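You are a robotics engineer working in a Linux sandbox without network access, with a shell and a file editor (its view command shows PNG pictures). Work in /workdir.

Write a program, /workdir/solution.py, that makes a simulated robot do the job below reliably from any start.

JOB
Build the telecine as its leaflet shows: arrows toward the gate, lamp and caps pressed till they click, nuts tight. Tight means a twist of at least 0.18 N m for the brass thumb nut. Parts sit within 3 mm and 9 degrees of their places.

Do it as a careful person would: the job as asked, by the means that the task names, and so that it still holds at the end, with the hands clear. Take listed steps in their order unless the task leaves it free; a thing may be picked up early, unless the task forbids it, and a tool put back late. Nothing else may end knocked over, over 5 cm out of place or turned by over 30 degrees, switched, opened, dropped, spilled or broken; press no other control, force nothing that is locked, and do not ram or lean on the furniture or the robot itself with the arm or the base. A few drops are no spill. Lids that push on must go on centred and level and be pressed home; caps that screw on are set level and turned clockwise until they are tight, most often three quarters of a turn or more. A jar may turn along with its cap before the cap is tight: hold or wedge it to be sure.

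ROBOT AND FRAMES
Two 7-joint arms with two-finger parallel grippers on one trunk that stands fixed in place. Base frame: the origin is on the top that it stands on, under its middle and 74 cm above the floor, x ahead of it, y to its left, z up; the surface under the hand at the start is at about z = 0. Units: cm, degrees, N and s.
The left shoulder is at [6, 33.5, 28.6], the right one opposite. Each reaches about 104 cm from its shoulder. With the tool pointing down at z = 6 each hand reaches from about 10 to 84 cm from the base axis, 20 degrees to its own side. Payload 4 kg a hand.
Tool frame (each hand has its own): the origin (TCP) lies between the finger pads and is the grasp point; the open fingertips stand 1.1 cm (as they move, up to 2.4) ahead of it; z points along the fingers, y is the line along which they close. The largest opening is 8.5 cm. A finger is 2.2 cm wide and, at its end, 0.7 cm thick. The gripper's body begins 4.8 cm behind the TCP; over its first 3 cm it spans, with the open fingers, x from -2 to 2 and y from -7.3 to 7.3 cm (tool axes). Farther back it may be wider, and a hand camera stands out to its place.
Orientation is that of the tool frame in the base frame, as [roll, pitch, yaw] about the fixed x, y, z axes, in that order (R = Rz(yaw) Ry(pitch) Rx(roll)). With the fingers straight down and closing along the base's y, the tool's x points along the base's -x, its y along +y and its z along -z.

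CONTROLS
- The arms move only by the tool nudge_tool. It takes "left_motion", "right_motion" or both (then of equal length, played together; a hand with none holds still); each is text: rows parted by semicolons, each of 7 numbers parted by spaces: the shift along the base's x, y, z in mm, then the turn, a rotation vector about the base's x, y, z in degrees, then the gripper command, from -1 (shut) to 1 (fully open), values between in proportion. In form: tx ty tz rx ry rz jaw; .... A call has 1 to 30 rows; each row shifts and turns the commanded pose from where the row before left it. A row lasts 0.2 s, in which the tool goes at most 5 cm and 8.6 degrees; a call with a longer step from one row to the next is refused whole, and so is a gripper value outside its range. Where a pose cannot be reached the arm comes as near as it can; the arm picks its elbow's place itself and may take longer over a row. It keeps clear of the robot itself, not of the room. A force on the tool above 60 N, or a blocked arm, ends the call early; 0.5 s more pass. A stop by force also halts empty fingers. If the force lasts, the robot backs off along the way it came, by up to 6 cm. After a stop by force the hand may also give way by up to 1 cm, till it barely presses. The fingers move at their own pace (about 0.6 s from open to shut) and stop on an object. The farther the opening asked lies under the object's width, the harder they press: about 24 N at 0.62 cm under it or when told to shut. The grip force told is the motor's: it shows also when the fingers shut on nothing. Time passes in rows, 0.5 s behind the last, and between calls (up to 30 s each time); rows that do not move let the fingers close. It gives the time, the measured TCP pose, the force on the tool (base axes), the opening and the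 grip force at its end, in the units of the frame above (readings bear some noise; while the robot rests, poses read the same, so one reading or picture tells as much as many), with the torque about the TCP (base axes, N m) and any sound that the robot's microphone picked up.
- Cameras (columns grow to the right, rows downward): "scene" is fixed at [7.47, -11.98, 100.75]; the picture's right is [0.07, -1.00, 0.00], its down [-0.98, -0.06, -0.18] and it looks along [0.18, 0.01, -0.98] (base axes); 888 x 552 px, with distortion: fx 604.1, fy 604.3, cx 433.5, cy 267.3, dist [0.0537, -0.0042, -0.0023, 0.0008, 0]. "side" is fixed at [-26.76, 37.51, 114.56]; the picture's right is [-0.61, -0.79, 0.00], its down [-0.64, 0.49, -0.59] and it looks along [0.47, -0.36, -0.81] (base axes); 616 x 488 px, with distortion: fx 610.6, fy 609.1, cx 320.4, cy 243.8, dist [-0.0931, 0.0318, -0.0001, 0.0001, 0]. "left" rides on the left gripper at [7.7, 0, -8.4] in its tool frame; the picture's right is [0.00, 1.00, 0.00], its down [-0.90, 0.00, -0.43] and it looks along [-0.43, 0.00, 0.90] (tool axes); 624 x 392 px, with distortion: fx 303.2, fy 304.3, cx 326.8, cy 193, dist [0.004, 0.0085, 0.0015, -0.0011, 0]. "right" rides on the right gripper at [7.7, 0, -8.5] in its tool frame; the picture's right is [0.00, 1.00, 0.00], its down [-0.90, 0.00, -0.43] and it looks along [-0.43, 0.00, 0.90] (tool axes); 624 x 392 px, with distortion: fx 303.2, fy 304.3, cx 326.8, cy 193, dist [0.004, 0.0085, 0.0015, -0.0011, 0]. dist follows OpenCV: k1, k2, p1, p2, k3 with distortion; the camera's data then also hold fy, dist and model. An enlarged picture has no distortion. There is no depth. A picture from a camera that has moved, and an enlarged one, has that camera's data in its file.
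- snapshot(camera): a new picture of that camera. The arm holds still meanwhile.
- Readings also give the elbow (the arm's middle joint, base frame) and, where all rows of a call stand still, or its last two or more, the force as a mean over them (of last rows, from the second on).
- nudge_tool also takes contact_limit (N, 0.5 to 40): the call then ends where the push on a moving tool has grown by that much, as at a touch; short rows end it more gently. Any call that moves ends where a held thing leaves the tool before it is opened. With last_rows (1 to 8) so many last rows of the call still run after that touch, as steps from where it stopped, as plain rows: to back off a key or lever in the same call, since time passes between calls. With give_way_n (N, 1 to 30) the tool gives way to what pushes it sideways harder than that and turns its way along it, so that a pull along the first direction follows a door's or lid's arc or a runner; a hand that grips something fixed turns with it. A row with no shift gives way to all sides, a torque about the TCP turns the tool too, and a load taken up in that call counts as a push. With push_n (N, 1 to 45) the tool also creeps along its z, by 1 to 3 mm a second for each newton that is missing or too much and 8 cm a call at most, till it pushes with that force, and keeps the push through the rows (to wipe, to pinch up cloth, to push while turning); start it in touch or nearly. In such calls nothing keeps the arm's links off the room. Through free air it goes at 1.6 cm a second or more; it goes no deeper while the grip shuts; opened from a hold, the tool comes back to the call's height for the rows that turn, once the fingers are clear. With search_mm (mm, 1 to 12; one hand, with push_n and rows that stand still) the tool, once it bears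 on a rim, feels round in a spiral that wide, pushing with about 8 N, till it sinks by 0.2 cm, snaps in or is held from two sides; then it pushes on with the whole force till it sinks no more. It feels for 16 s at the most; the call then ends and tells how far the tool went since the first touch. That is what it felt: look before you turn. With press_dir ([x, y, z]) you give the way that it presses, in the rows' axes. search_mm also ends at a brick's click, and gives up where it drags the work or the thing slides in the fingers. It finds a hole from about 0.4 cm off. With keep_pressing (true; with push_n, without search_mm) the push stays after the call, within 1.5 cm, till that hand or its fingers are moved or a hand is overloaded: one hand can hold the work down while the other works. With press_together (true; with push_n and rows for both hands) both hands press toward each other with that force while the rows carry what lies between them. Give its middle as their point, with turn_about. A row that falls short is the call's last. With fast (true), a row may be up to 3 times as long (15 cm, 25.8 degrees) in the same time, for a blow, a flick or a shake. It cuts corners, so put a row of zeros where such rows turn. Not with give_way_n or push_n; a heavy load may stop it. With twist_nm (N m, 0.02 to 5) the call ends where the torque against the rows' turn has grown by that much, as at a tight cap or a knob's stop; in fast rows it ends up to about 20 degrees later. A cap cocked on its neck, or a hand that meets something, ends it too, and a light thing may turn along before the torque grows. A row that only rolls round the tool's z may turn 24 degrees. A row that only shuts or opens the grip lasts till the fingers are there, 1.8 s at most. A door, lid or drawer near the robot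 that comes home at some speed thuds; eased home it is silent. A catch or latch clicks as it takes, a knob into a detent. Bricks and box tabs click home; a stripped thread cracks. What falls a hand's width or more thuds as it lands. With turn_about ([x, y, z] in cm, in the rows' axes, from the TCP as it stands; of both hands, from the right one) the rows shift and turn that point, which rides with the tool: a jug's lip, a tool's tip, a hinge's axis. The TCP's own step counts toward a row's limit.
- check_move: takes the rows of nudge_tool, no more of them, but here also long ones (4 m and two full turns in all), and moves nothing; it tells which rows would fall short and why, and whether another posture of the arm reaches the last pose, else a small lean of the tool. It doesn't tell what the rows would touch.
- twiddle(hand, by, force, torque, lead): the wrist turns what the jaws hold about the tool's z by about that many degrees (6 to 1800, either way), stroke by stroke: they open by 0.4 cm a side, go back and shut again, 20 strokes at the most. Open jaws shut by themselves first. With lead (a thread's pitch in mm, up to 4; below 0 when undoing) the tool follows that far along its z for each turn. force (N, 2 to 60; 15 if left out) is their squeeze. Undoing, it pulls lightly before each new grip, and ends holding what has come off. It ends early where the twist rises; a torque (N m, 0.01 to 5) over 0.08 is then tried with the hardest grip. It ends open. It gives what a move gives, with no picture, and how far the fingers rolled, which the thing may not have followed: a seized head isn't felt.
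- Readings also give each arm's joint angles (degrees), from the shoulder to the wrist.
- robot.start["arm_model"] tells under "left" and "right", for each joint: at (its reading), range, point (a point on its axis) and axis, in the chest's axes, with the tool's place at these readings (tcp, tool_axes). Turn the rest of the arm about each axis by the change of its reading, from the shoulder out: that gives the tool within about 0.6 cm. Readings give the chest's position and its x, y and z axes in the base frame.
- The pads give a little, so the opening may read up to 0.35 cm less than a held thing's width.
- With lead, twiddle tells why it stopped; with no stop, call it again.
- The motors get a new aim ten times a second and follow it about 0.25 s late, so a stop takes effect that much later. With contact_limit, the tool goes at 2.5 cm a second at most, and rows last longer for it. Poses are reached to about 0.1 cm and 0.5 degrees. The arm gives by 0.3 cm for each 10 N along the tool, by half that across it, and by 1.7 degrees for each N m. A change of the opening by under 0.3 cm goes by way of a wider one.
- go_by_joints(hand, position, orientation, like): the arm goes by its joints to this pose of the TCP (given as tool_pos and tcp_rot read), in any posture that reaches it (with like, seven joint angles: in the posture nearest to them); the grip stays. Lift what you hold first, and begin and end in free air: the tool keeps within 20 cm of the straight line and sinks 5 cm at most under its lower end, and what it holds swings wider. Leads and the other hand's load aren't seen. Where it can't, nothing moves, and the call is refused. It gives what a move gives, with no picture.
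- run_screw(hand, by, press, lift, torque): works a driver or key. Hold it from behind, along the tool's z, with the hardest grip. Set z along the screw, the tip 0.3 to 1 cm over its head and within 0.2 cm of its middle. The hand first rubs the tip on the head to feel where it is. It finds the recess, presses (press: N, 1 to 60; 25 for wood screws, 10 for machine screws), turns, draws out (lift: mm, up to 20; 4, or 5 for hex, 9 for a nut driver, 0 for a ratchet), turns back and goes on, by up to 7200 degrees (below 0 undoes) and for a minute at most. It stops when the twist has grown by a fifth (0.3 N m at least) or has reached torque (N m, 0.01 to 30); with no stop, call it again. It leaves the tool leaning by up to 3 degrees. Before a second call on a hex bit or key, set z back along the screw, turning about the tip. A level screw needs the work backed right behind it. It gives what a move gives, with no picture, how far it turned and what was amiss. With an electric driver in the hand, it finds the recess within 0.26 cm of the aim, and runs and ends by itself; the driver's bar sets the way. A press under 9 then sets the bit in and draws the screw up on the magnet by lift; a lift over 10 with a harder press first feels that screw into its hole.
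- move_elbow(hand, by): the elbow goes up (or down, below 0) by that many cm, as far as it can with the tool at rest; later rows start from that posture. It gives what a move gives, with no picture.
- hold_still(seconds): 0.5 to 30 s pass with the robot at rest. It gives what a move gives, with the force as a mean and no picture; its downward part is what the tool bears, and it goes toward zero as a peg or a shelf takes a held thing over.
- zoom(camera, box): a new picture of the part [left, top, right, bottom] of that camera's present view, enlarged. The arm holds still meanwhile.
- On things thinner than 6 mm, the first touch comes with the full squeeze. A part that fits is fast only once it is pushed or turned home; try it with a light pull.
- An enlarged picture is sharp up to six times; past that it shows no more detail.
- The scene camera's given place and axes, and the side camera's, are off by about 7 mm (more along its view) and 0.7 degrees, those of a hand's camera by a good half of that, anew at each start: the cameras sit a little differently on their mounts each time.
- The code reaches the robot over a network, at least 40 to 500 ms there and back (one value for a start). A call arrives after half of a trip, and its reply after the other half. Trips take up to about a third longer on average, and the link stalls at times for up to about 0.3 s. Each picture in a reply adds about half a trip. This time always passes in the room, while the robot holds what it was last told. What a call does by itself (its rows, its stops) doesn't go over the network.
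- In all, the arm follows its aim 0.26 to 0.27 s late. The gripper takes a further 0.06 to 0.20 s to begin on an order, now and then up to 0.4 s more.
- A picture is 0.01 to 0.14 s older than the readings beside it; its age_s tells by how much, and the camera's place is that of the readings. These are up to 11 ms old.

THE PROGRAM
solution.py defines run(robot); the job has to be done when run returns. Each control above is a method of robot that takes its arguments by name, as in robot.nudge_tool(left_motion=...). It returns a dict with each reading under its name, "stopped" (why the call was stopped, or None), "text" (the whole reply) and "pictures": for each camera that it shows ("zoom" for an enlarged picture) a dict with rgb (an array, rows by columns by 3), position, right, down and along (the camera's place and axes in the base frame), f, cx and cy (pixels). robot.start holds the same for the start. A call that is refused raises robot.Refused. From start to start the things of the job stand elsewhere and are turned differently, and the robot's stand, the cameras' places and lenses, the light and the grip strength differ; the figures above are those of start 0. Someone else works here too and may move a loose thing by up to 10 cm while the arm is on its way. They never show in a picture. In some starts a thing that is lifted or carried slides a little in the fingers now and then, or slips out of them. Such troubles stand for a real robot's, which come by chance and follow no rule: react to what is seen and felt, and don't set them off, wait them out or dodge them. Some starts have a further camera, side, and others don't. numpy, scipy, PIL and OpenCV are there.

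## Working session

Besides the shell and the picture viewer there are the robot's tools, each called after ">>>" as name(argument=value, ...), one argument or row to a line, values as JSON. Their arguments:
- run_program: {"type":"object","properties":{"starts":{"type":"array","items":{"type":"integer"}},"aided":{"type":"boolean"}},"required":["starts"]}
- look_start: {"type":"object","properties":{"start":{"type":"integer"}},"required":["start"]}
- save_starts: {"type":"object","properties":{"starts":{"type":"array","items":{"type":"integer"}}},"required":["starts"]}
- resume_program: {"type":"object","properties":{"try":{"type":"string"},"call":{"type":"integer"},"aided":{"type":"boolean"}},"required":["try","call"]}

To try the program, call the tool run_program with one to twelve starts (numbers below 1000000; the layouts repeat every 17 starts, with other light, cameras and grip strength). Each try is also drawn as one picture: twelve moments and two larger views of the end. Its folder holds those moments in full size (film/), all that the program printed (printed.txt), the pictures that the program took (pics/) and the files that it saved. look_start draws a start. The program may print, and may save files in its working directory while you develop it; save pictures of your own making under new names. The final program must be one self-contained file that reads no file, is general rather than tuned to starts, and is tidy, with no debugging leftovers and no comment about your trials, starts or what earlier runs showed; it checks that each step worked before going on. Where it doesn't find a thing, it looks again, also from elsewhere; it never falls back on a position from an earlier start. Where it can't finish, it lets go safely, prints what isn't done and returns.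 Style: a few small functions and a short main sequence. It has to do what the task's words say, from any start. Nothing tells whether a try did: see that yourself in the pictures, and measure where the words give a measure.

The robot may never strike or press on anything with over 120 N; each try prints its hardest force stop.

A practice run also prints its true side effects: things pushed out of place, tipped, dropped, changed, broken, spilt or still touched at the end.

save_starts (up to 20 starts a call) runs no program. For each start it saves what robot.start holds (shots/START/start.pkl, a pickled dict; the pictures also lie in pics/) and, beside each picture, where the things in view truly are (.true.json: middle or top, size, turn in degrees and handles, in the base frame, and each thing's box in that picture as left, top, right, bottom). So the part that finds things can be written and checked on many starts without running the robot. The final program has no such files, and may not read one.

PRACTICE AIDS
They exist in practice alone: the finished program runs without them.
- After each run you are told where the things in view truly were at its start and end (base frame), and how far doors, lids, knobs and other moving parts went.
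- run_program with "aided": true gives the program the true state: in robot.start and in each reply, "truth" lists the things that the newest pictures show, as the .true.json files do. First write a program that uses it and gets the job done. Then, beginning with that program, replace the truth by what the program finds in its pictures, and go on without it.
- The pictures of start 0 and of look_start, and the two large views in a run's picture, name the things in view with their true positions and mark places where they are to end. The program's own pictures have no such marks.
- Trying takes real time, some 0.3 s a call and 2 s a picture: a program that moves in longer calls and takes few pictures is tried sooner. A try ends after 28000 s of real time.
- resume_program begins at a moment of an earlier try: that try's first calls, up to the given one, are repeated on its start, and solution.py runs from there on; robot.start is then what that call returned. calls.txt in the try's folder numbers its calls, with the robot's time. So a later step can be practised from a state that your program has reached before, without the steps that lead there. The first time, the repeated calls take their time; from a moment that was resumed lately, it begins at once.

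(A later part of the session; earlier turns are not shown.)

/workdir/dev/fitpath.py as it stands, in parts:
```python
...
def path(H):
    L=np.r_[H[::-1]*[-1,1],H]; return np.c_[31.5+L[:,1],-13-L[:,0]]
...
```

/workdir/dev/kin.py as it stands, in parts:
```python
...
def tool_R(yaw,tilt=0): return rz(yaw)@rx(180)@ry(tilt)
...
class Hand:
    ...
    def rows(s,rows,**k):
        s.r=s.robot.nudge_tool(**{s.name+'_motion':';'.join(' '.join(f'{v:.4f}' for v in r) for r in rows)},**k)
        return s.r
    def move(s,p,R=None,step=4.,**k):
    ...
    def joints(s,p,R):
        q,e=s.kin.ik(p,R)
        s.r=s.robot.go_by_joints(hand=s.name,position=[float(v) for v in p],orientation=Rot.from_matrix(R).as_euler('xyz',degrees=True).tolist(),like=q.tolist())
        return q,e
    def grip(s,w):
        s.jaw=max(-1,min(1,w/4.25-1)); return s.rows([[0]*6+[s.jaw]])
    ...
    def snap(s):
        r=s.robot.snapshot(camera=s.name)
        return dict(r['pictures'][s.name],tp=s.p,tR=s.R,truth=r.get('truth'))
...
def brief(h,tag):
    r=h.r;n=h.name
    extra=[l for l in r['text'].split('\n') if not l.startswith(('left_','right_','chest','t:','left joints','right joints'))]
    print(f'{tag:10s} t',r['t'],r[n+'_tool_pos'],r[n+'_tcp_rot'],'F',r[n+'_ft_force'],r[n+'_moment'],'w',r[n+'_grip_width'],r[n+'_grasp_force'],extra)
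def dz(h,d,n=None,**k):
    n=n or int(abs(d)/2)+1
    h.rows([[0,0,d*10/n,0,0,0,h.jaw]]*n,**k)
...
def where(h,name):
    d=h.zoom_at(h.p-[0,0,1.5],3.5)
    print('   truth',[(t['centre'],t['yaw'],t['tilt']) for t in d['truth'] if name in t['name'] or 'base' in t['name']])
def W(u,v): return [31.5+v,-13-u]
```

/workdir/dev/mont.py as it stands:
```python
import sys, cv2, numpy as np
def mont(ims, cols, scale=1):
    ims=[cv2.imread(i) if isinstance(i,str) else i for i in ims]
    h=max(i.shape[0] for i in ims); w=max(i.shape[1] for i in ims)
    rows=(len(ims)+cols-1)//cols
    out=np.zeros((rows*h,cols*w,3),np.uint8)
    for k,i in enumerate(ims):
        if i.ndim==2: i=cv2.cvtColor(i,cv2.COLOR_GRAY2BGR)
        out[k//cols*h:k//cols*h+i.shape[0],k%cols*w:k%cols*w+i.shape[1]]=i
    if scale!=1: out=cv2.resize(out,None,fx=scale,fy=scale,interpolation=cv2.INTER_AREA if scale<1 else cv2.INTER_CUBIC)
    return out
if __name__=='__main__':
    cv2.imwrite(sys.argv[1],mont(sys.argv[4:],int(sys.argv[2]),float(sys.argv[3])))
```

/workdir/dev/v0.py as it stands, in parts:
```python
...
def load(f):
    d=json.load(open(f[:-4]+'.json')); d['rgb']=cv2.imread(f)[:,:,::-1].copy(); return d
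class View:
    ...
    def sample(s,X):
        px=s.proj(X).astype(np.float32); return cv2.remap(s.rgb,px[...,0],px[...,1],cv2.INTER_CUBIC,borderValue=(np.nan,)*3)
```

View /workdir/view/a.png

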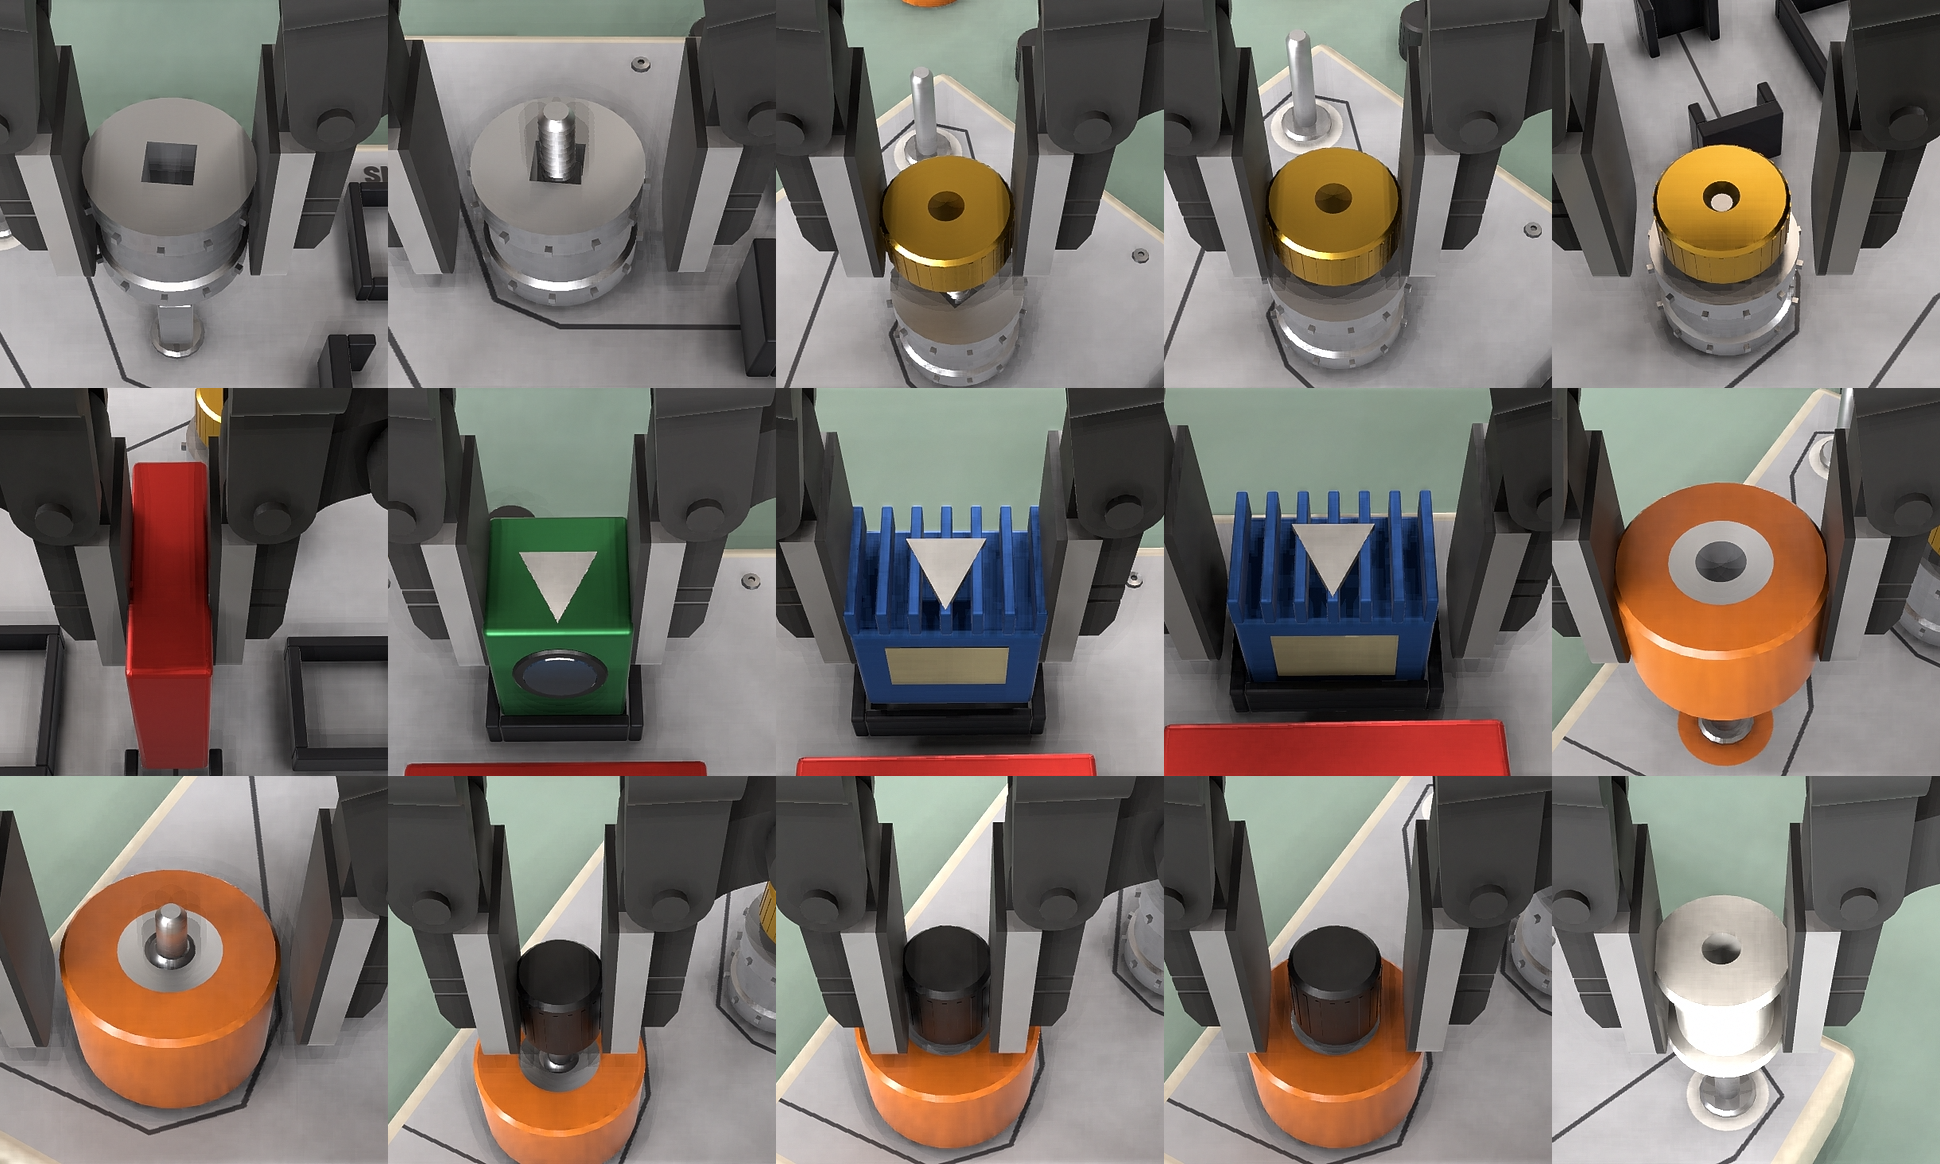

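>>> resume_program(
  try="runs/007_start0",
  call=97,
  aided=true,
)

```text
start 0: the program ran to its end; ended at 434 s after 12 calls; force stops 0; side effects: none; picture: runs/008_start0/film.png
truly, at the start (base frame, cm): telecine base middle [31.5, -13.0, 4.1], turned -90.0 degrees; white guide roller middle [30.8, 21.0, 1.2], turned -135.0 degrees; orange cleaning roller middle [45.6, -26.5, 1.2], turned -94.0 degrees; steel sprocket middle [46.9, 2.3, 1.2], turned -160.0 degrees; white guide roller middle [17.2, -1.4, 1.2], turned 52.0 degrees; orange cleaning roller middle [17.0, -33.9, 1.2], turned 113.0 degrees; steel sprocket middle [24.9, 8.4, 1.2], turned -80.0 degrees; red film gate middle [31.0, 8.7, 2.0], turned 158.0 degrees; green lens block middle [49.0, -19.1, 1.6], turned 53.0 degrees; black roller cap middle [20.3, -14.8, 0.8], turned 121.0 degrees; brass thumb nut middle [40.7, 5.9, 0.7], turned -91.0 degrees; black roller cap middle [18.0, -26.8, 0.8], turned 2.0 degrees; brass thumb nut middle [49.4, 8.0, 0.7], turned -132.0 degrees; blue lamp block middle [38.2, -40.8, 1.6], turned 63.0 degrees; black trackball ring middle [42.0, 29.5, 0.9], turned 90.0 degrees; white trackball ring middle [33.0, 29.5, 0.9], turned 90.0 degrees
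truly, at the end (base frame, cm): telecine base middle [31.5, -13.0, 4.1], turned -90.0 degrees; white guide roller middle [30.8, 21.0, 1.2], turned -135.0 degrees; orange cleaning roller middle [35.7, -22.7, 5.7], turned -123.0 degrees; steel sprocket middle [46.9, 2.3, 1.2], turned -160.0 degrees; white guide roller middle [17.2, -1.4, 1.2], turned 52.0 degrees; orange cleaning roller middle [17.0, -33.9, 1.2], turned 113.0 degrees; steel sprocket middle [29.7, -19.3, 5.7], turned -95.0 degrees; red film gate middle [31.5, -13.0, 6.2], turned 90.0 degrees; green lens block middle [27.1, -13.0, 5.8], turned -90.0 degrees; black roller cap middle [35.7, -22.7, 7.9], turned 153.0 degrees; brass thumb nut middle [29.7, -19.3, 7.6], turned -111.0 degrees; black roller cap middle [18.0, -26.8, 0.8], turned 2.0 degrees; brass thumb nut middle [49.4, 8.0, 0.7], turned -132.0 degrees; blue lamp block middle [35.9, -13.0, 5.8], turned -90.0 degrees; white trackball ring middle [33.0, 29.5, 0.9], turned 90.0 degrees; grey trackball ring middle [24.0, 29.5, 0.9], turned 90.0 degrees
dict_keys(['stopped', 'text', 't', 'left_tool_pos', 'left_tcp_rot', 'left_ft_force', 'left_mean force', 'left_moment', 'left_grip_width', 'left_grasp_force', 'left_joint angles', 'left_elbow', 'right_tool_pos', 'right_tcp_rot', 'right_ft_force', 'right_mean force', 'right_moment', 'right_grip_width', 'right_grasp_force', 'right_joint angles', 'right_elbow', "right joints allow a turn about the tool's z of", 'chest position', 'chest axes', 'truth', 'pictures', 'arm_model'])
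start      t 414.4 [35.83, -22.6, 9.58] [-180.0, 0.6, 29.4] F [0.2, -0.3, 0.1] [0.0, 0.01, 0.0] w 2.69 0.0 []
touch      t 419.1 [35.86, -22.62, 11.08] [-180.0, 0.6, 29.4] F [-0.1, 0.5, -0.4] [-0.04, 0.02, 0.01] w 0.0 13.8 ['heard: snap', "stopped in row 9 (right hand): the force on the tool changed by as much as was asked; the commanded pose now lies on the row's line, as far along as the tool got"]
push 5     t 421.0 [35.87, -22.6, 11.08] [-180.0, 0.5, 29.4] F [-1.0, -0.7, 5.7] [0.0, 0.01, -0.03] w 0.0 13.7 []
push 10    t 422.9 [35.89, -22.6, 11.07] [179.9, 0.4, 29.4] F [-0.4, -1.3, 10.2] [-0.05, 0.03, 0.01] w 0.0 14.2 []
push 15    t 424.8 [35.9, -22.59, 11.06] [179.9, 0.4, 29.4] F [-1.1, -1.1, 14.8] [-0.01, -0.01, -0.04] w 0.0 14.3 []
push 20    t 426.7 [35.94, -22.57, 11.08] [179.9, 0.4, 29.4] F [-1.0, -1.6, 20.7] [-0.02, 0.09, 0.02] w 0.0 14.3 []
push 25    t 428.6 [35.99, -22.57, 11.07] [-180.0, 0.3, 29.4] F [-3.8, -0.3, 24.3] [-0.04, 0.12, -0.01] w 0.0 14.2 []
push 30    t 430.4 [35.99, -22.57, 11.06] [179.9, 0.2, 29.4] F [-2.9, -0.9, 29.3] [-0.04, 0.19, -0.03] w 0.0 13.9 []
push 40    t 432.3 [36.01, -22.57, 11.05] [179.9, 0.3, 29.4] F [-4.9, -1.4, 39.1] [-0.1, 0.26, -0.05] w 0.0 13.9 []
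   truth [([31.5, -13.0, 4.1], -90.0, 0), ([35.7, -22.7, 7.9], 153.0, 0), ([18.0, -26.8, 0.8], 2.0, 0)]
```

```bash
cd /workdir; cat dev/kin.py - > solution.py <<'E'
def run(robot):
    h=Hand(robot,'right'); brief(h,'start')
    h.jaw=2.7/4.25-1
    dz(h,4); h.grip(0); h.joints([*W(0,4.4),13],tool_R(0)); dz(h,-2.6)
    for f in (2,2,4,8,15):
        h.rows([[0]*6+[h.jaw]]*6,push_n=f); brief(h,f'push {f}')
    dz(h,1); h.grip(5); h.move([*W(0,4.4),7.7]); h.grip(0); brief(h,'grip lamp')
    for i in range(4):
        dz(h,.1); brief(h,'pull')
    h.rows([[0]*6+[h.jaw]]*10,push_n=10); brief(h,f'push')
    h.grip(5); brief(h,'open'); dz(h,6); brief(h,'up')
    h.joints([*W(6.3,-1.8),14],tool_R(30)); h.grip(3.6); dz(h,-4.35); h.grip(0); brief(h,'nut')
    for t in (.1,.2,.1,.1,.1):
        h.rows([[0,0,0,0,0,-1,-1]]*10,twist_nm=t); brief(h,f'twist {t}')
    h.grip(3.6); where(h,'nut')
    for t in (.3,.4,.6):
        h.r=robot.twiddle(hand='right',by=90,lead=1,torque=t); brief(h,f'twiddle {t}'); where(h,'nut')
E
```

```text
(no output)
```

>>> resume_program(
  try="runs/007_start0",
  call=97,
  aided=true,
)

```text
start 0: the program ran to its end; ended at 491 s after 37 calls; force stops 0; side effects: none; picture: runs/009_start0/film.png
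truly, at the start (base frame, cm): telecine base middle [31.5, -13.0, 4.1], turned -90.0 degrees; white guide roller middle [30.8, 21.0, 1.2], turned -135.0 degrees; orange cleaning roller middle [45.6, -26.5, 1.2], turned -94.0 degrees; steel sprocket middle [46.9, 2.3, 1.2], turned -160.0 degrees; white guide roller middle [17.2, -1.4, 1.2], turned 52.0 degrees; orange cleaning roller middle [17.0, -33.9, 1.2], turned 113.0 degrees; steel sprocket middle [24.9, 8.4, 1.2], turned -80.0 degrees; red film gate middle [31.0, 8.7, 2.0], turned 158.0 degrees; green lens block middle [49.0, -19.1, 1.6], turned 53.0 degrees; black roller cap middle [20.3, -14.8, 0.8], turned 121.0 degrees; brass thumb nut middle [40.7, 5.9, 0.7], turned -91.0 degrees; black roller cap middle [18.0, -26.8, 0.8], turned 2.0 degrees; brass thumb nut middle [49.4, 8.0, 0.7], turned -132.0 degrees; blue lamp block middle [38.2, -40.8, 1.6], turned 63.0 degrees; black trackball ring middle [42.0, 29.5, 0.9], turned 90.0 degrees; white trackball ring middle [33.0, 29.5, 0.9], turned 90.0 degrees
truly, at the end (base frame, cm): telecine base middle [31.5, -13.0, 4.1], turned -90.0 degrees; white guide roller middle [30.8, 21.0, 1.2], turned -135.0 degrees; orange cleaning roller middle [35.7, -22.7, 5.7], turned -123.0 degrees; steel sprocket middle [46.9, 2.3, 1.2], turned -160.0 degrees; white guide roller middle [17.2, -1.4, 1.2], turned 52.0 degrees; orange cleaning roller middle [17.0, -33.9, 1.2], turned 113.0 degrees; steel sprocket middle [29.7, -19.3, 5.7], turned -95.0 degrees; red film gate middle [31.5, -13.0, 6.2], turned 90.0 degrees; green lens block middle [27.1, -13.0, 5.8], turned -90.0 degrees; black roller cap middle [35.7, -22.7, 7.9], turned 153.0 degrees; brass thumb nut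 middle [29.7, -19.3, 7.6], turned -113.0 degrees; black roller cap middle [18.0, -26.8, 0.8], turned 2.0 degrees; brass thumb nut middle [49.4, 8.0, 0.7], turned -132.0 degrees; blue lamp block middle [35.9, -13.0, 5.8], turned -90.0 degrees; white trackball ring middle [33.0, 29.5, 0.9], turned 90.0 degrees; grey trackball ring middle [24.0, 29.5, 0.9], turned 90.0 degrees
.01, 0.02] w 3.4 23.9 []
push       t 441.1 [35.71, -13.0, 7.71] [-180.0, 0.1, -0.1] F [-6.0, -2.1, 11.8] [-0.09, 0.16, -0.04] w 3.4 23.8 []
open       t 443.0 [35.71, -13.0, 7.71] [-180.0, 0.1, -0.1] F [-0.3, 0.3, -0.3] [-0.01, -0.04, 0.01] w 5.0 0.1 []
up         t 444.5 [35.86, -13.01, 13.16] [-179.9, 0.0, -0.1] F [-0.6, 0.3, -0.4] [-0.01, -0.03, -0.01] w 5.0 0.1 []
nut        t 450.7 [29.77, -19.28, 9.65] [-179.8, 0.2, 30.0] F [0.1, -1.2, -0.3] [0.01, 0.01, 0.07] w 2.58 24.3 []
twist 0.1  t 451.7 [29.77, -19.28, 9.64] [-179.9, 0.2, 29.9] F [0.8, -0.5, -0.1] [0.0, 0.02, -0.06] w 2.58 23.5 ['stopped in row 2 (right hand): the torque grew by the amount asked; the commanded pose is now the measured one']
twist 0.2  t 452.8 [29.77, -19.28, 9.64] [-179.9, 0.2, 29.3] F [0.0, -0.1, 0.2] [0.03, 0.05, -0.12] w 2.6 24.1 ['stopped in row 3 (right hand): the torque grew by the amount asked; the commanded pose is now the measured one']
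twist 0.1  t 453.9 [29.77, -19.28, 9.64] [180.0, 0.2, 29.2] F [0.8, -0.7, -0.7] [-0.03, -0.02, -0.07] w 2.6 23.9 ['stopped in row 2 (right hand): the torque grew by the amount asked; the commanded pose is now the measured one']
twist 0.1  t 454.9 [29.77, -19.28, 9.64] [180.0, 0.2, 28.7] F [0.5, 0.3, 0.5] [0.04, 0.02, -0.08] w 2.6 23.9 ['stopped in row 2 (right hand): the torque grew by the amount asked; the commanded pose is now the measured one']
twist 0.1  t 456.0 [29.77, -19.28, 9.64] [180.0, 0.2, 28.7] F [0.8, 1.6, 0.5] [-0.03, -0.01, 0.02] w 2.6 23.7 ['stopped in row 2 (right hand): the torque grew by the amount asked; the commanded pose is now the measured one']
   truth [([31.5, -13.0, 4.1], -90.0, 0), ([29.7, -19.3, 7.6], -111.0, 0), ([49.4, 8.0, 0.7], -132.0, 0)]
twiddle 0.3 t 466.8 [29.75, -19.34, 9.62] [179.8, 0.0, -61.5] F [0.5, 0.6, 0.8] [-0.01, 0.02, 0.02] w 3.87 0.1 ['fingers rolled: 90.0', 'strokes: 2']
   truth [([31.5, -13.0, 4.1], -90.0, 0), ([29.7, -19.3, 7.6], -112.0, 0), ([49.4, 8.0, 0.7], -132.0, 0)]
twiddle 0.4 t 475.3 [29.65, -19.34, 9.65] [179.7, -0.3, -151.2] F [0.2, 0.5, 0.8] [-0.02, 0.03, -0.03] w 3.87 0.1 ['fingers rolled: 90.0', 'strokes: 2']
   truth [([31.5, -13.0, 4.1], -90.0, 0), ([29.7, -19.3, 7.6], -112.0, 0), ([49.4, 8.0, 0.7], -132.0, 0)]
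twiddle 0.6 t 490.3 [29.75, -19.29, 9.76] [-179.8, -0.3, 179.0] F [-0.2, -0.6, -0.6] [-0.01, 0.03, -0.02] w 3.87 0.0 ['fingers rolled: 90.0', 'strokes: 2']
   truth [([31.5, -13.0, 4.1], -90.0, 0), ([29.7, -19.3, 7.6], -113.0, 0), ([49.4, 8.0, 0.7], -132.0, 0)]
```

```bash
cd /workdir; D=$(ls -d runs/* | tail -1); head -17 $D/printed.txt
```

```text
start      t 414.4 [35.83, -22.6, 9.58] [-180.0, 0.6, 29.4] F [0.2, -0.3, 0.1] [0.0, 0.01, 0.0] w 2.69 0.0 []
push 2     t 422.9 [35.93, -13.1, 9.98] [-179.9, -0.1, 0.0] F [-0.5, -0.2, -0.2] [0.01, 0.02, 0.01] w 0.0 19.1 []
push 2     t 424.8 [35.97, -13.09, 9.78] [-179.8, -0.1, 0.0] F [0.0, -0.7, 3.1] [-0.02, 0.04, 0.04] w 0.0 14.4 []
push 4     t 426.7 [35.99, -13.08, 9.8] [-179.8, -0.1, 0.0] F [-0.3, -0.4, 5.6] [-0.05, 0.07, 0.01] w 0.0 14.1 ['heard: snap']
push 8     t 428.6 [35.99, -13.08, 9.8] [-179.8, -0.1, 0.0] F [-1.6, -0.4, 10.2] [-0.04, 0.07, -0.02] w 0.0 14.0 []
push 15    t 430.5 [35.99, -13.08, 9.79] [-179.8, -0.1, 0.0] F [-2.1, -2.5, 14.9] [-0.05, 0.14, -0.04] w 0.0 13.9 []
grip lamp  t 434.9 [35.7, -13.0, 7.72] [-179.9, 0.0, 0.0] F [0.3, -0.4, 0.2] [-0.02, 0.0, 0.0] w 3.4 24.1 []
pull       t 435.8 [35.7, -13.0, 7.72] [-179.9, 0.0, 0.0] F [0.7, -0.4, -2.7] [0.01, -0.04, 0.0] w 3.4 23.5 []
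pull       t 436.7 [35.7, -13.0, 7.72] [-180.0, 0.0, 0.0] F [-2.3, 1.5, -5.1] [0.04, -0.04, -0.01] w 3.4 24.1 []
pull       t 437.6 [35.7, -13.0, 7.72] [-180.0, 0.1, 0.0] F [-2.7, 2.1, -7.9] [-0.01, -0.01, -0.01] w 3.4 24.0 []
pull       t 438.4 [35.71, -13.0, 7.72] [-180.0, 0.1, 0.0] F [-2.0, 1.8, -7.5] [-0.03, 0.01, 0.02] w 3.4 23.9 []
push       t 441.1 [35.71, -13.0, 7.71] [-180.0, 0.1, -0.1] F [-6.0, -2.1, 11.8] [-0.09, 0.16, -0.04] w 3.4 23.8 []
open       t 443.0 [35.71, -13.0, 7.71] [-180.0, 0.1, -0.1] F [-0.3, 0.3, -0.3] [-0.01, -0.04, 0.01] w 5.0 0.1 []
up         t 444.5 [35.86, -13.01, 13.16] [-179.9, 0.0, -0.1] F [-0.6, 0.3, -0.4] [-0.01, -0.03, -0.01] w 5.0 0.1 []
nut        t 450.7 [29.77, -19.28, 9.65] [-179.8, 0.2, 30.0] F [0.1, -1.2, -0.3] [0.01, 0.01, 0.07] w 2.58 24.3 []
twist 0.1  t 451.7 [29.77, -19.28, 9.64] [-179.9, 0.2, 29.9] F [0.8, -0.5, -0.1] [0.0, 0.02, -0.06] w 2.58 23.5 ['stopped in row 2 (right hand): the torque grew by the amount asked; the commanded pose is now the measured one']
twist 0.2  t 452.8 [29.77, -19.28, 9.64] [-179.9, 0.2, 29.3] F [0.0, -0.1, 0.2] [0.03, 0.05, -0.12] w 2.6 24.1 ['stopped in row 3 (right hand): the torque grew by the amount asked; the commanded pose is now the measured one']
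```

```bash
cd /workdir; cat dev/kin.py - > solution.py <<'E'
def run(robot):
    print('wall',time.time()%10000)
    L,h=Hand(robot,'left'),Hand(robot,'right')
    def go(a,p,R):
        try: q,e=a.joints(p,R); print(q.round(0),a.r[a.name+'_joint angles'])
        except robot.Refused as e: print(p,e)
    go(L,[32,36,25],tool_R(0))
    go(h,[30,-12,14],tool_R(0)); h.grip(4.5)
    go(L,[30,22,18],tool_R(90,-50)); L.snap()
    go(h,[30,-12,14],tool_R(90)); L.snap()
    go(h,[32,-30,25],tool_R(0))
    go(L,[5,5+30,60],tool_R(90,-50))
    go(L,[28,12,18],tool_R(25,-45)); L.snap()
    go(h,[28,-20,22],tool_R(-35,-45)); h.snap()
    go(h,[36,-25,24],tool_R(70,-55)); h.snap()
    robot.snapshot(camera='side')
    print('wall',time.time()%10000)
E
```

```text
(no output)
```

>>> run_program(
  starts=[10,27,44],
  aided=true,
)

```text
start 10: the program ran to its end; ended at 44 s after 16 calls; force stops 0; side effects: none; picture: runs/010_start10/film.png
truly, at the start (base frame, cm): telecine base middle [29.8, -13.0, 4.1], turned 92.0 degrees; white guide roller middle [46.4, -12.2, 1.2], turned -5.0 degrees; orange cleaning roller middle [44.1, -25.4, 1.2], turned 160.0 degrees; steel sprocket middle [9.1, -2.3, 1.2], turned 6.0 degrees; white guide roller middle [19.1, 10.4, 1.2], turned 97.0 degrees; orange cleaning roller middle [35.4, -45.1, 1.2], turned -140.0 degrees; steel sprocket middle [39.7, 6.0, 1.2], turned 111.0 degrees; red film gate middle [48.3, 6.1, 2.0], turned 2.0 degrees; green lens block middle [46.3, -30.7, 1.6], turned -179.0 degrees; black roller cap middle [38.3, -32.8, 0.8], turned -57.0 degrees; brass thumb nut middle [25.2, 8.1, 0.7], turned 167.0 degrees; brass thumb nut middle [9.5, -13.1, 0.7], turned 19.0 degrees;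 blue lamp block middle [33.3, -38.2, 1.6], turned -7.0 degrees; telecine leaflet middle [64.1, -11.9, 13.3], turned -87.0 degrees; tripod pan bar middle [23.1, -81.2, 37.6], turned to 0.0 degrees (shut -30.0, open 30.0); tripod pan base middle [25.0, -85.0, 32.0], turned to 0.0 degrees (shut -90.0, open 90.0)
truly, at the end (base frame, cm): telecine base middle [29.8, -13.0, 4.1], turned 92.0 degrees; white guide roller middle [46.4, -12.2, 1.2], turned -5.0 degrees; orange cleaning roller middle [44.1, -25.4, 1.2], turned 160.0 degrees; steel sprocket middle [9.1, -2.3, 1.2], turned 6.0 degrees; white guide roller middle [19.1, 10.4, 1.2], turned 97.0 degrees; orange cleaning roller middle [35.4, -45.1, 1.2], turned -140.0 degrees; steel sprocket middle [39.7, 6.0, 1.2], turned 111.0 degrees; red film gate middle [48.3, 6.1, 2.0], turned 2.0 degrees; green lens block middle [46.3, -30.7, 1.6], turned -179.0 degrees; black roller cap middle [38.3, -32.8, 0.8], turned -57.0 degrees; brass thumb nut middle [25.2, 8.1, 0.7], turned 167.0 degrees; black roller cap middle [7.2, -43.8, 0.8], turned -167.0 degrees; brass thumb nut middle [9.5, -13.1, 0.7], turned 19.0 degrees; blue lamp block middle [33.3, -38.2, 1.6], turned -7.0 degrees; grey trackball ring middle [24.0, 29.5, 0.9], turned 90.0 degrees; white trackball ring middle [33.0, 29.5, 0.9], turned 90.0 degrees
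truly, parts that move: tripod pan bar turns from -30 (shut) to 30 (open) degrees: 0 at the start, 0 to 0 on the way, 0 at the end; tripod pan base turns from -90 (shut) to 90 (open) degrees: 0 at the start, 0 to 0 on the way, 0 at the end
wall 8428.220646381378
[ -7.  -2.  -0. 120.   0.  62.   7.] [3.8, -2.6, 10.4, 120.3, 0.5, 62.2, 6.3]
[ 41.  16.  -0. 124.   0.  40. -41.] [42.1, 16.0, 1.0, 123.8, 0.0, 40.2, -41.2]
[-29.  23.  -1. 137. -50.  61. -21.] [-29.2, 22.9, -1.3, 137.0, -50.2, 61.0, -20.7]
[ 41.  16.  -0. 124.   0.  40.  49.] [38.6, 16.1, -2.9, 124.0, 1.3, 39.8, 47.6]
[  6.  -2.  -0. 120.  -0.  62.  -6.] [13.7, -2.5, 7.3, 120.4, 0.2, 62.1, -6.3]
[5, 35, 60] it found no way there; nothing moved
[ 15.  33.  -1. 106. -28.  79. -26.] [14.6, 33.1, -1.3, 106.3, -27.4, 78.7, -26.2]
[  0.  26.  -1. 111. -24.  84. -24.] [0.5, 25.4, -0.2, 110.6, -24.3, 83.5, -24.1]
[ 40.  38.   1.  92.  25. 100.  24.] [38.8, 37.9, -0.4, 91.5, 25.1, 100.4, 23.5]
wall 8471.20778799057

start 27: the program ran to its end; ended at 37 s after 16 calls; force stops 0; side effects: none; picture: runs/010_start27/film.png
truly, at the start (base frame, cm): telecine base middle [29.8, -13.0, 4.1], turned 92.0 degrees; white guide roller middle [46.4, -12.2, 1.2], turned -5.0 degrees; orange cleaning roller middle [44.1, -25.4, 1.2], turned 160.0 degrees; steel sprocket middle [9.1, -2.3, 1.2], turned 6.0 degrees; white guide roller middle [19.1, 10.4, 1.2], turned 97.0 degrees; orange cleaning roller middle [35.4, -45.1, 1.2], turned -140.0 degrees; steel sprocket middle [39.7, 6.0, 1.2], turned 111.0 degrees; red film gate middle [48.3, 6.1, 2.0], turned 2.0 degrees; green lens block middle [46.3, -30.7, 1.6], turned -179.0 degrees; black roller cap middle [38.3, -32.8, 0.8], turned -57.0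 degrees; brass thumb nut middle [25.2, 8.1, 0.7], turned 167.0 degrees; brass thumb nut middle [9.5, -13.1, 0.7], turned 19.0 degrees; blue lamp block middle [33.3, -38.2, 1.6], turned -7.0 degrees; telecine leaflet middle [64.1, -11.9, 13.3], turned -87.0 degrees; tripod pan bar middle [23.1, -81.2, 37.6], turned to 0.0 degrees (shut -30.0, open 30.0); tripod pan base middle [25.0, -85.0, 32.0], turned to 0.0 degrees (shut -90.0, open 90.0)
truly, at the end (base frame, cm): telecine base middle [29.8, -13.0, 4.1], turned 92.0 degrees; white guide roller middle [46.4, -12.2, 1.2], turned -5.0 degrees; orange cleaning roller middle [44.1, -25.4, 1.2], turned 160.0 degrees; steel sprocket middle [9.1, -2.3, 1.2], turned 6.0 degrees; white guide roller middle [19.1, 10.4, 1.2], turned 97.0 degrees; orange cleaning roller middle [35.4, -45.1, 1.2], turned -140.0 degrees; steel sprocket middle [39.7, 6.0, 1.2], turned 111.0 degrees; red film gate middle [48.3, 6.1, 2.0], turned 2.0 degrees; green lens block middle [46.3, -30.7, 1.6], turned -179.0 degrees; black roller cap middle [38.3, -32.8, 0.8], turned -57.0 degrees; brass thumb nut middle [25.2, 8.1, 0.7], turned 167.0 degrees; black roller cap middle [7.2, -43.8, 0.8], turned -167.0 degrees; brass thumb nut middle [9.5, -13.1, 0.7], turned 19.0 degrees; blue lamp block middle [33.3, -38.2, 1.6], turned -7.0 degrees; grey trackball ring middle [24.0, 29.5, 0.9], turned 90.0 degrees; white trackball ring middle [33.0, 29.5, 0.9], turned 90.0 degrees
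truly, parts that move: tripod pan bar turns from -30 (shut) to 30 (open) degrees: 0 at the start, 0 to 0 on the way, 0 at the end; tripod pan base turns from -90 (shut) to 90 (open) degrees: 0 at the start, 0 to 0 on the way, 0 at the end
wall 8427.185072183609
[ -7.  -2.  -0. 120.  -0.  62.   7.] [4.6, -2.7, 11.1, 120.4, 0.6, 62.2, 6.0]
[ 41.  16.  -0. 124.   0.  40. -41.] [40.4, 16.3, -0.8, 123.7, 0.4, 40.2, -41.6]
[-29.  23.  -1. 137. -50.  61. -21.] [-29.0, 22.7, -1.2, 137.1, -50.2, 61.0, -20.7]
[ 41.  16.  -0. 124.   0.  40.  49.] [38.6, 16.2, -2.9, 123.8, 1.3, 40.1, 47.5]
[  6.  -2.  -0. 120.   0.  62.  -6.] [13.4, -2.5, 6.5, 120.3, 0.6, 62.0, -7.1]
[5, 35, 60] it found no way there; nothing moved
[ 15.  33.  -1. 106. -28.  79. -26.] [14.9, 33.3, -1.0, 106.4, -27.5, 78.8, -26.0]
[  0.  26.  -1. 111. -24.  84. -24.] [0.0, 25.7, -0.7, 110.5, -24.1, 83.6, -24.0]
[ 40.  38.   1.  92.  25. 100.  24.] [39.1, 37.9, -0.4, 91.6, 25.2, 100.4, 23.3]
wall 8466.007374286652

start 44: the program ran to its end; ended at 36 s after 16 calls; force stops 0; side effects: none; picture: runs/010_start44/film.png
truly, at the start (base frame, cm): telecine base middle [29.8, -13.0, 4.1], turned 92.0 degrees; white guide roller middle [46.4, -12.2, 1.2], turned -5.0 degrees; orange cleaning roller middle [44.1, -25.4, 1.2], turned 160.0 degrees; steel sprocket middle [9.1, -2.3, 1.2], turned 6.0 degrees; white guide roller middle [19.1, 10.4, 1.2], turned 97.0 degrees; orange cleaning roller middle [35.4, -45.1, 1.2], turned -140.0 degrees; steel sprocket middle [39.7, 6.0, 1.2], turned 111.0 degrees; red film gate middle [48.3, 6.1, 2.0], turned 2.0 degrees; green lens block middle [46.3, -30.7, 1.6], turned -179.0 degrees; black roller cap middle [38.3, -32.8, 0.8], turned -57.0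 degrees; brass thumb nut middle [25.2, 8.1, 0.7], turned 168.0 degrees; brass thumb nut middle [9.5, -13.0, 0.7], turned 19.0 degrees; blue lamp block middle [33.3, -38.2, 1.6], turned -7.0 degrees; telecine leaflet middle [64.1, -11.9, 13.3], turned -87.0 degrees; black trackball ring middle [42.0, 29.5, 0.9], turned 90.0 degrees; white trackball ring middle [33.0, 29.5, 0.9], turned 90.0 degrees
truly, at the end (base frame, cm): telecine base middle [29.8, -13.0, 4.1], turned 92.0 degrees; white guide roller middle [46.4, -12.2, 1.2], turned -5.0 degrees; orange cleaning roller middle [44.1, -25.4, 1.2], turned 160.0 degrees; steel sprocket middle [9.1, -2.3, 1.2], turned 6.0 degrees; white guide roller middle [19.1, 10.4, 1.2], turned 97.0 degrees; orange cleaning roller middle [35.4, -45.1, 1.2], turned -140.0 degrees; steel sprocket middle [39.7, 6.0, 1.2], turned 111.0 degrees; red film gate middle [48.3, 6.1, 2.0], turned 2.0 degrees; green lens block middle [46.3, -30.7, 1.6], turned -179.0 degrees; black roller cap middle [38.3, -32.8, 0.8], turned -57.0 degrees; brass thumb nut middle [25.2, 8.1, 0.7], turned 168.0 degrees; black roller cap middle [7.2, -43.8, 0.8], turned -167.0 degrees; brass thumb nut middle [9.5, -13.0, 0.7], turned 19.0 degrees; blue lamp block middle [33.3, -38.2, 1.6], turned -7.0 degrees; grey trackball ring middle [24.0, 29.5, 0.9], turned 90.0 degrees; white trackball ring middle [33.0, 29.5, 0.9], turned 90.0 degrees
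wall 8427.467710018158
[ -7.  -2.  -0. 120.  -0.  62.   7.] [-3.2, -2.3, 3.3, 120.1, 0.3, 62.1, 6.6]
[ 41.  16.  -0. 124.   0.  40. -41.] [42.0, 16.0, 1.5, 123.9, -0.9, 40.1, -39.9]
[-29.  23.  -1. 137. -50.  61. -21.] [-29.2, 23.0, -1.0, 137.1, -50.2, 61.1, -20.2]
[ 41.  16.  -0. 124.   0.  40.  49.] [38.2, 16.2, -3.6, 123.9, 1.8, 39.9, 46.8]
[  6.  -2.  -0. 120.  -0.  62.  -6.] [18.5, -2.5, 11.9, 120.1, 0.6, 62.5, -7.0]
[5, 35, 60] it found no way there; nothing moved
[ 15.  33.  -1. 106. -28.  79. -26.] [14.0, 33.4, -2.1, 106.2, -27.1, 78.7, -26.4]
[  0.  26.  -1. 111. -24.  84. -24.] [-0.2, 25.6, -0.8, 110.5, -24.1, 83.6, -24.4]
[ 40.  38.   1.  92.  25. 100.  24.] [39.2, 37.9, -0.2, 91.6, 25.2, 100.3, 23.6]
wall 8464.961945772171
```

```bash
cd /workdir; grep wall runs/01[0-2]*/printed.txt; D=runs/010_start10; python3 dev/mont.py view/a.png 3 1 $(ls $D/pics/*.png | tail -n +5); ls $D/pics/*.png
```

```text
runs/010_start10/printed.txt:wall 8428.220646381378
runs/010_start10/printed.txt:wall 8471.20778799057
runs/010_start27/printed.txt:wall 8427.185072183609
runs/010_start27/printed.txt:wall 8466.007374286652
runs/010_start44/printed.txt:wall 8427.467710018158
runs/010_start44/printed.txt:wall 8464.961945772171
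runs/010_start10/pics/000_left.png
runs/010_start10/pics/000_right.png
runs/010_start10/pics/000_scene.png
runs/010_start10/pics/000_side.png
runs/010_start10/pics/008_left.png
runs/010_start10/pics/011_left.png
runs/010_start10/pics/016_left.png
runs/010_start10/pics/019_right.png
runs/010_start10/pics/021_right.png
runs/010_start10/pics/022_side.png
```

View /workdir/view/a.png

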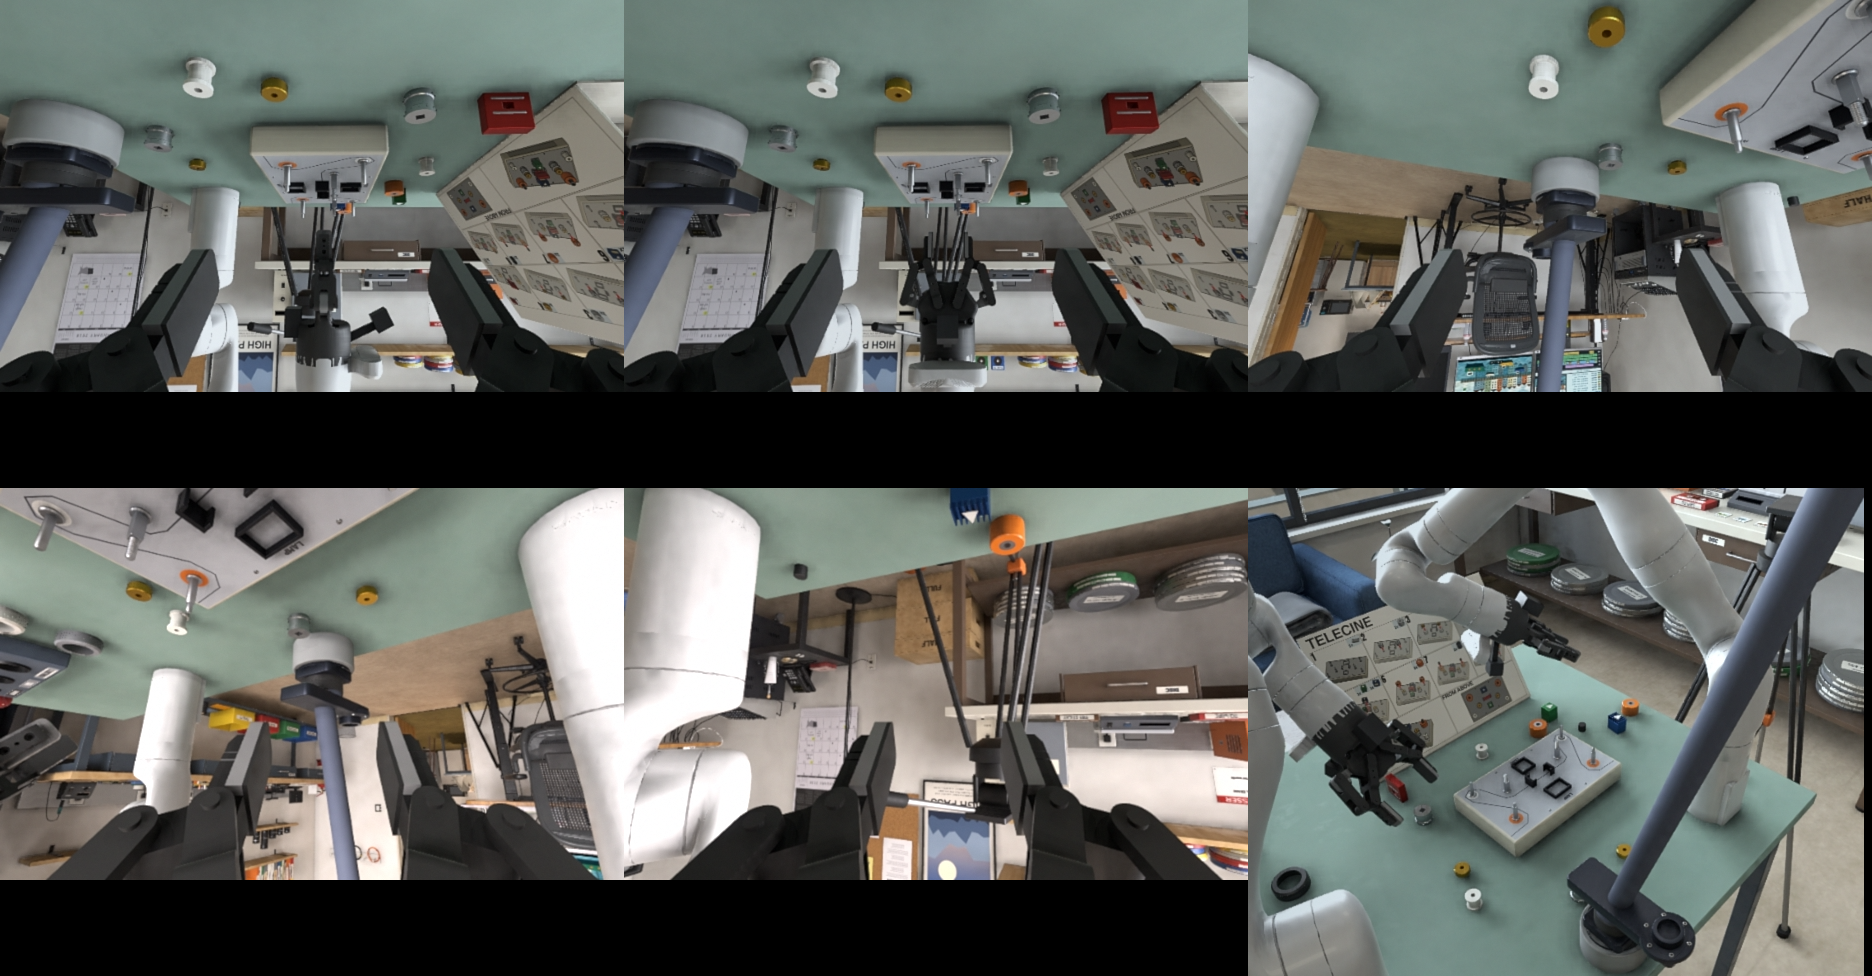

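```bash
cd /workdir; cat > dev/grid.py <<'E'
import sys; sys.path.insert(0,'dev')
from v0 import *
from mont import mont
def grid(f,y,x0,x1,z0,z1,s,ox=0,oz=0,st=5):
    v=View(load(f)); xs=np.arange(x0,x1,1/s); zs=np.arange(z1,z0,-1/s)
    X=np.stack(np.broadcast_arrays(xs[None,:]+ox,y,zs[:,None]+oz),-1)
    im=(255*(np.nan_to_num(v.sample(X)).clip(0,255)/255)**.7).astype(np.uint8)[:,:,::-1].copy()
    for x in range(x0,x1,st): cv2.line(im,(int((x-x0)*s),0),(int((x-x0)*s),9999),(0,255,255),1); cv2.putText(im,str(x),(int((x-x0)*s)+2,12),0,.4,(0,0,255))
    for z in range(z0,z1,st): cv2.line(im,(0,int((z1-z)*s)),(9999,int((z1-z)*s)),(0,255,255),1); cv2.putText(im,str(z),(2,int((z1-z)*s)-2),0,.4,(0,0,255))
    return im
D='runs/010_start10/pics/'
cv2.imwrite('view/a.png',mont([grid(D+'008_left.png',-12,-10,15,-5,25,18,30,14),grid(D+'011_left.png',-12,-10,10,-5,25,18,30,14),grid(D+'008_left.png',0,-10,15,-5,25,18),grid('shots/14/pics/000_scene.png',0,-30,30,0,110,5,st=10),grid('shots/0/pics/000_side.png',0,-30,30,0,110,5,st=10)],5,.85))
E
python3 dev/grid.py
```

```text
(no output)
```

View /workdir/view/a.png

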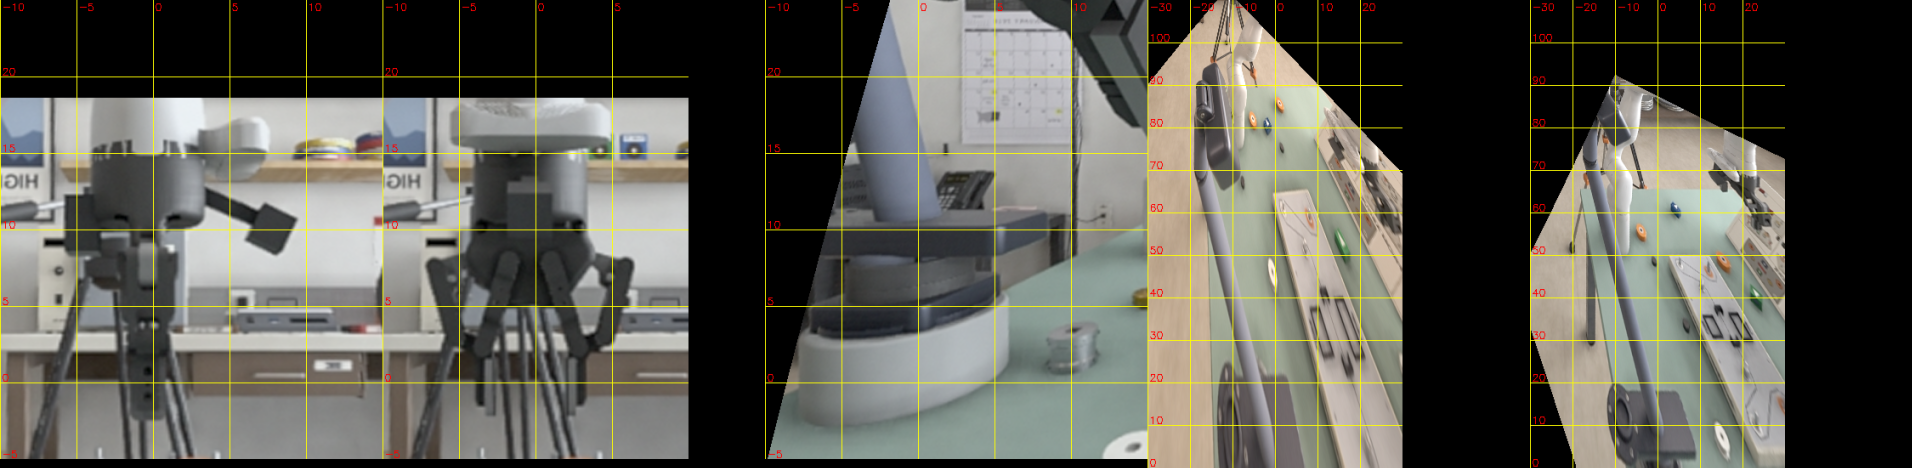

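>>> save_starts(
  starts=[17,18,19,20,21,22,23,24,25,26,28,29,30,31,32,33,34,35,36,37],
)

```text
shots/17: start.pkl, pics/000_scene.true.json, pics/000_right.true.json, pics/000_left.true.json, pics/000_side.true.json
shots/18: start.pkl, pics/000_scene.true.json, pics/000_right.true.json, pics/000_left.true.json, pics/000_side.true.json
shots/19: start.pkl, pics/000_scene.true.json, pics/000_right.true.json, pics/000_left.true.json, pics/000_side.true.json
shots/20: start.pkl, pics/000_scene.true.json, pics/000_right.true.json, pics/000_left.true.json, pics/000_side.true.json
shots/21: start.pkl, pics/000_scene.true.json, pics/000_right.true.json, pics/000_left.true.json, pics/000_side.true.json
shots/22: start.pkl, pics/000_scene.true.json, pics/000_right.true.json, pics/000_left.true.json, pics/000_side.true.json
shots/23: start.pkl, pics/000_scene.true.json, pics/000_right.true.json, pics/000_left.true.json, pics/000_side.true.json
shots/24: start.pkl, pics/000_scene.true.json, pics/000_right.true.json, pics/000_left.true.json, pics/000_side.true.json
shots/25: start.pkl, pics/000_scene.true.json, pics/000_right.true.json, pics/000_left.true.json, pics/000_side.true.json
shots/26: start.pkl, pics/000_scene.true.json, pics/000_right.true.json, pics/000_left.true.json, pics/000_side.true.json
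shots/28: start.pkl, pics/000_scene.true.json, pics/000_right.true.json, pics/000_left.true.json, pics/000_side.true.json
shots/29: start.pkl, pics/000_scene.true.json, pics/000_right.true.json, pics/000_left.true.json, pics/000_side.true.json
shots/30: start.pkl, pics/000_scene.true.json, pics/000_right.true.json, pics/000_left.true.json, pics/000_side.true.json
shots/31: start.pkl, pics/000_scene.true.json, pics/000_right.true.json, pics/000_left.true.json, pics/000_side.true.json
shots/32: start.pkl, pics/000_scene.true.json, pics/000_right.true.json, pics/000_left.true.json, pics/000_side.true.json
shots/33: start.pkl, pics/000_scene.true.json, pics/000_right.true.json, pics/000_left.true.json, pics/000_side.true.json
shots/34: start.pkl, pics/000_scene.true.json, pics/000_right.true.json, pics/000_left.true.json, pics/000_side.true.json
shots/35: start.pkl, pics/000_scene.true.json, pics/000_right.true.json, pics/000_left.true.json, pics/000_side.true.json
shots/36: start.pkl, pics/000_scene.true.json, pics/000_right.true.json, pics/000_left.true.json, pics/000_side.true.json
shots/37: start.pkl, pics/000_scene.true.json, pics/000_right.true.json, pics/000_left.true.json, pics/000_side.true.json
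```

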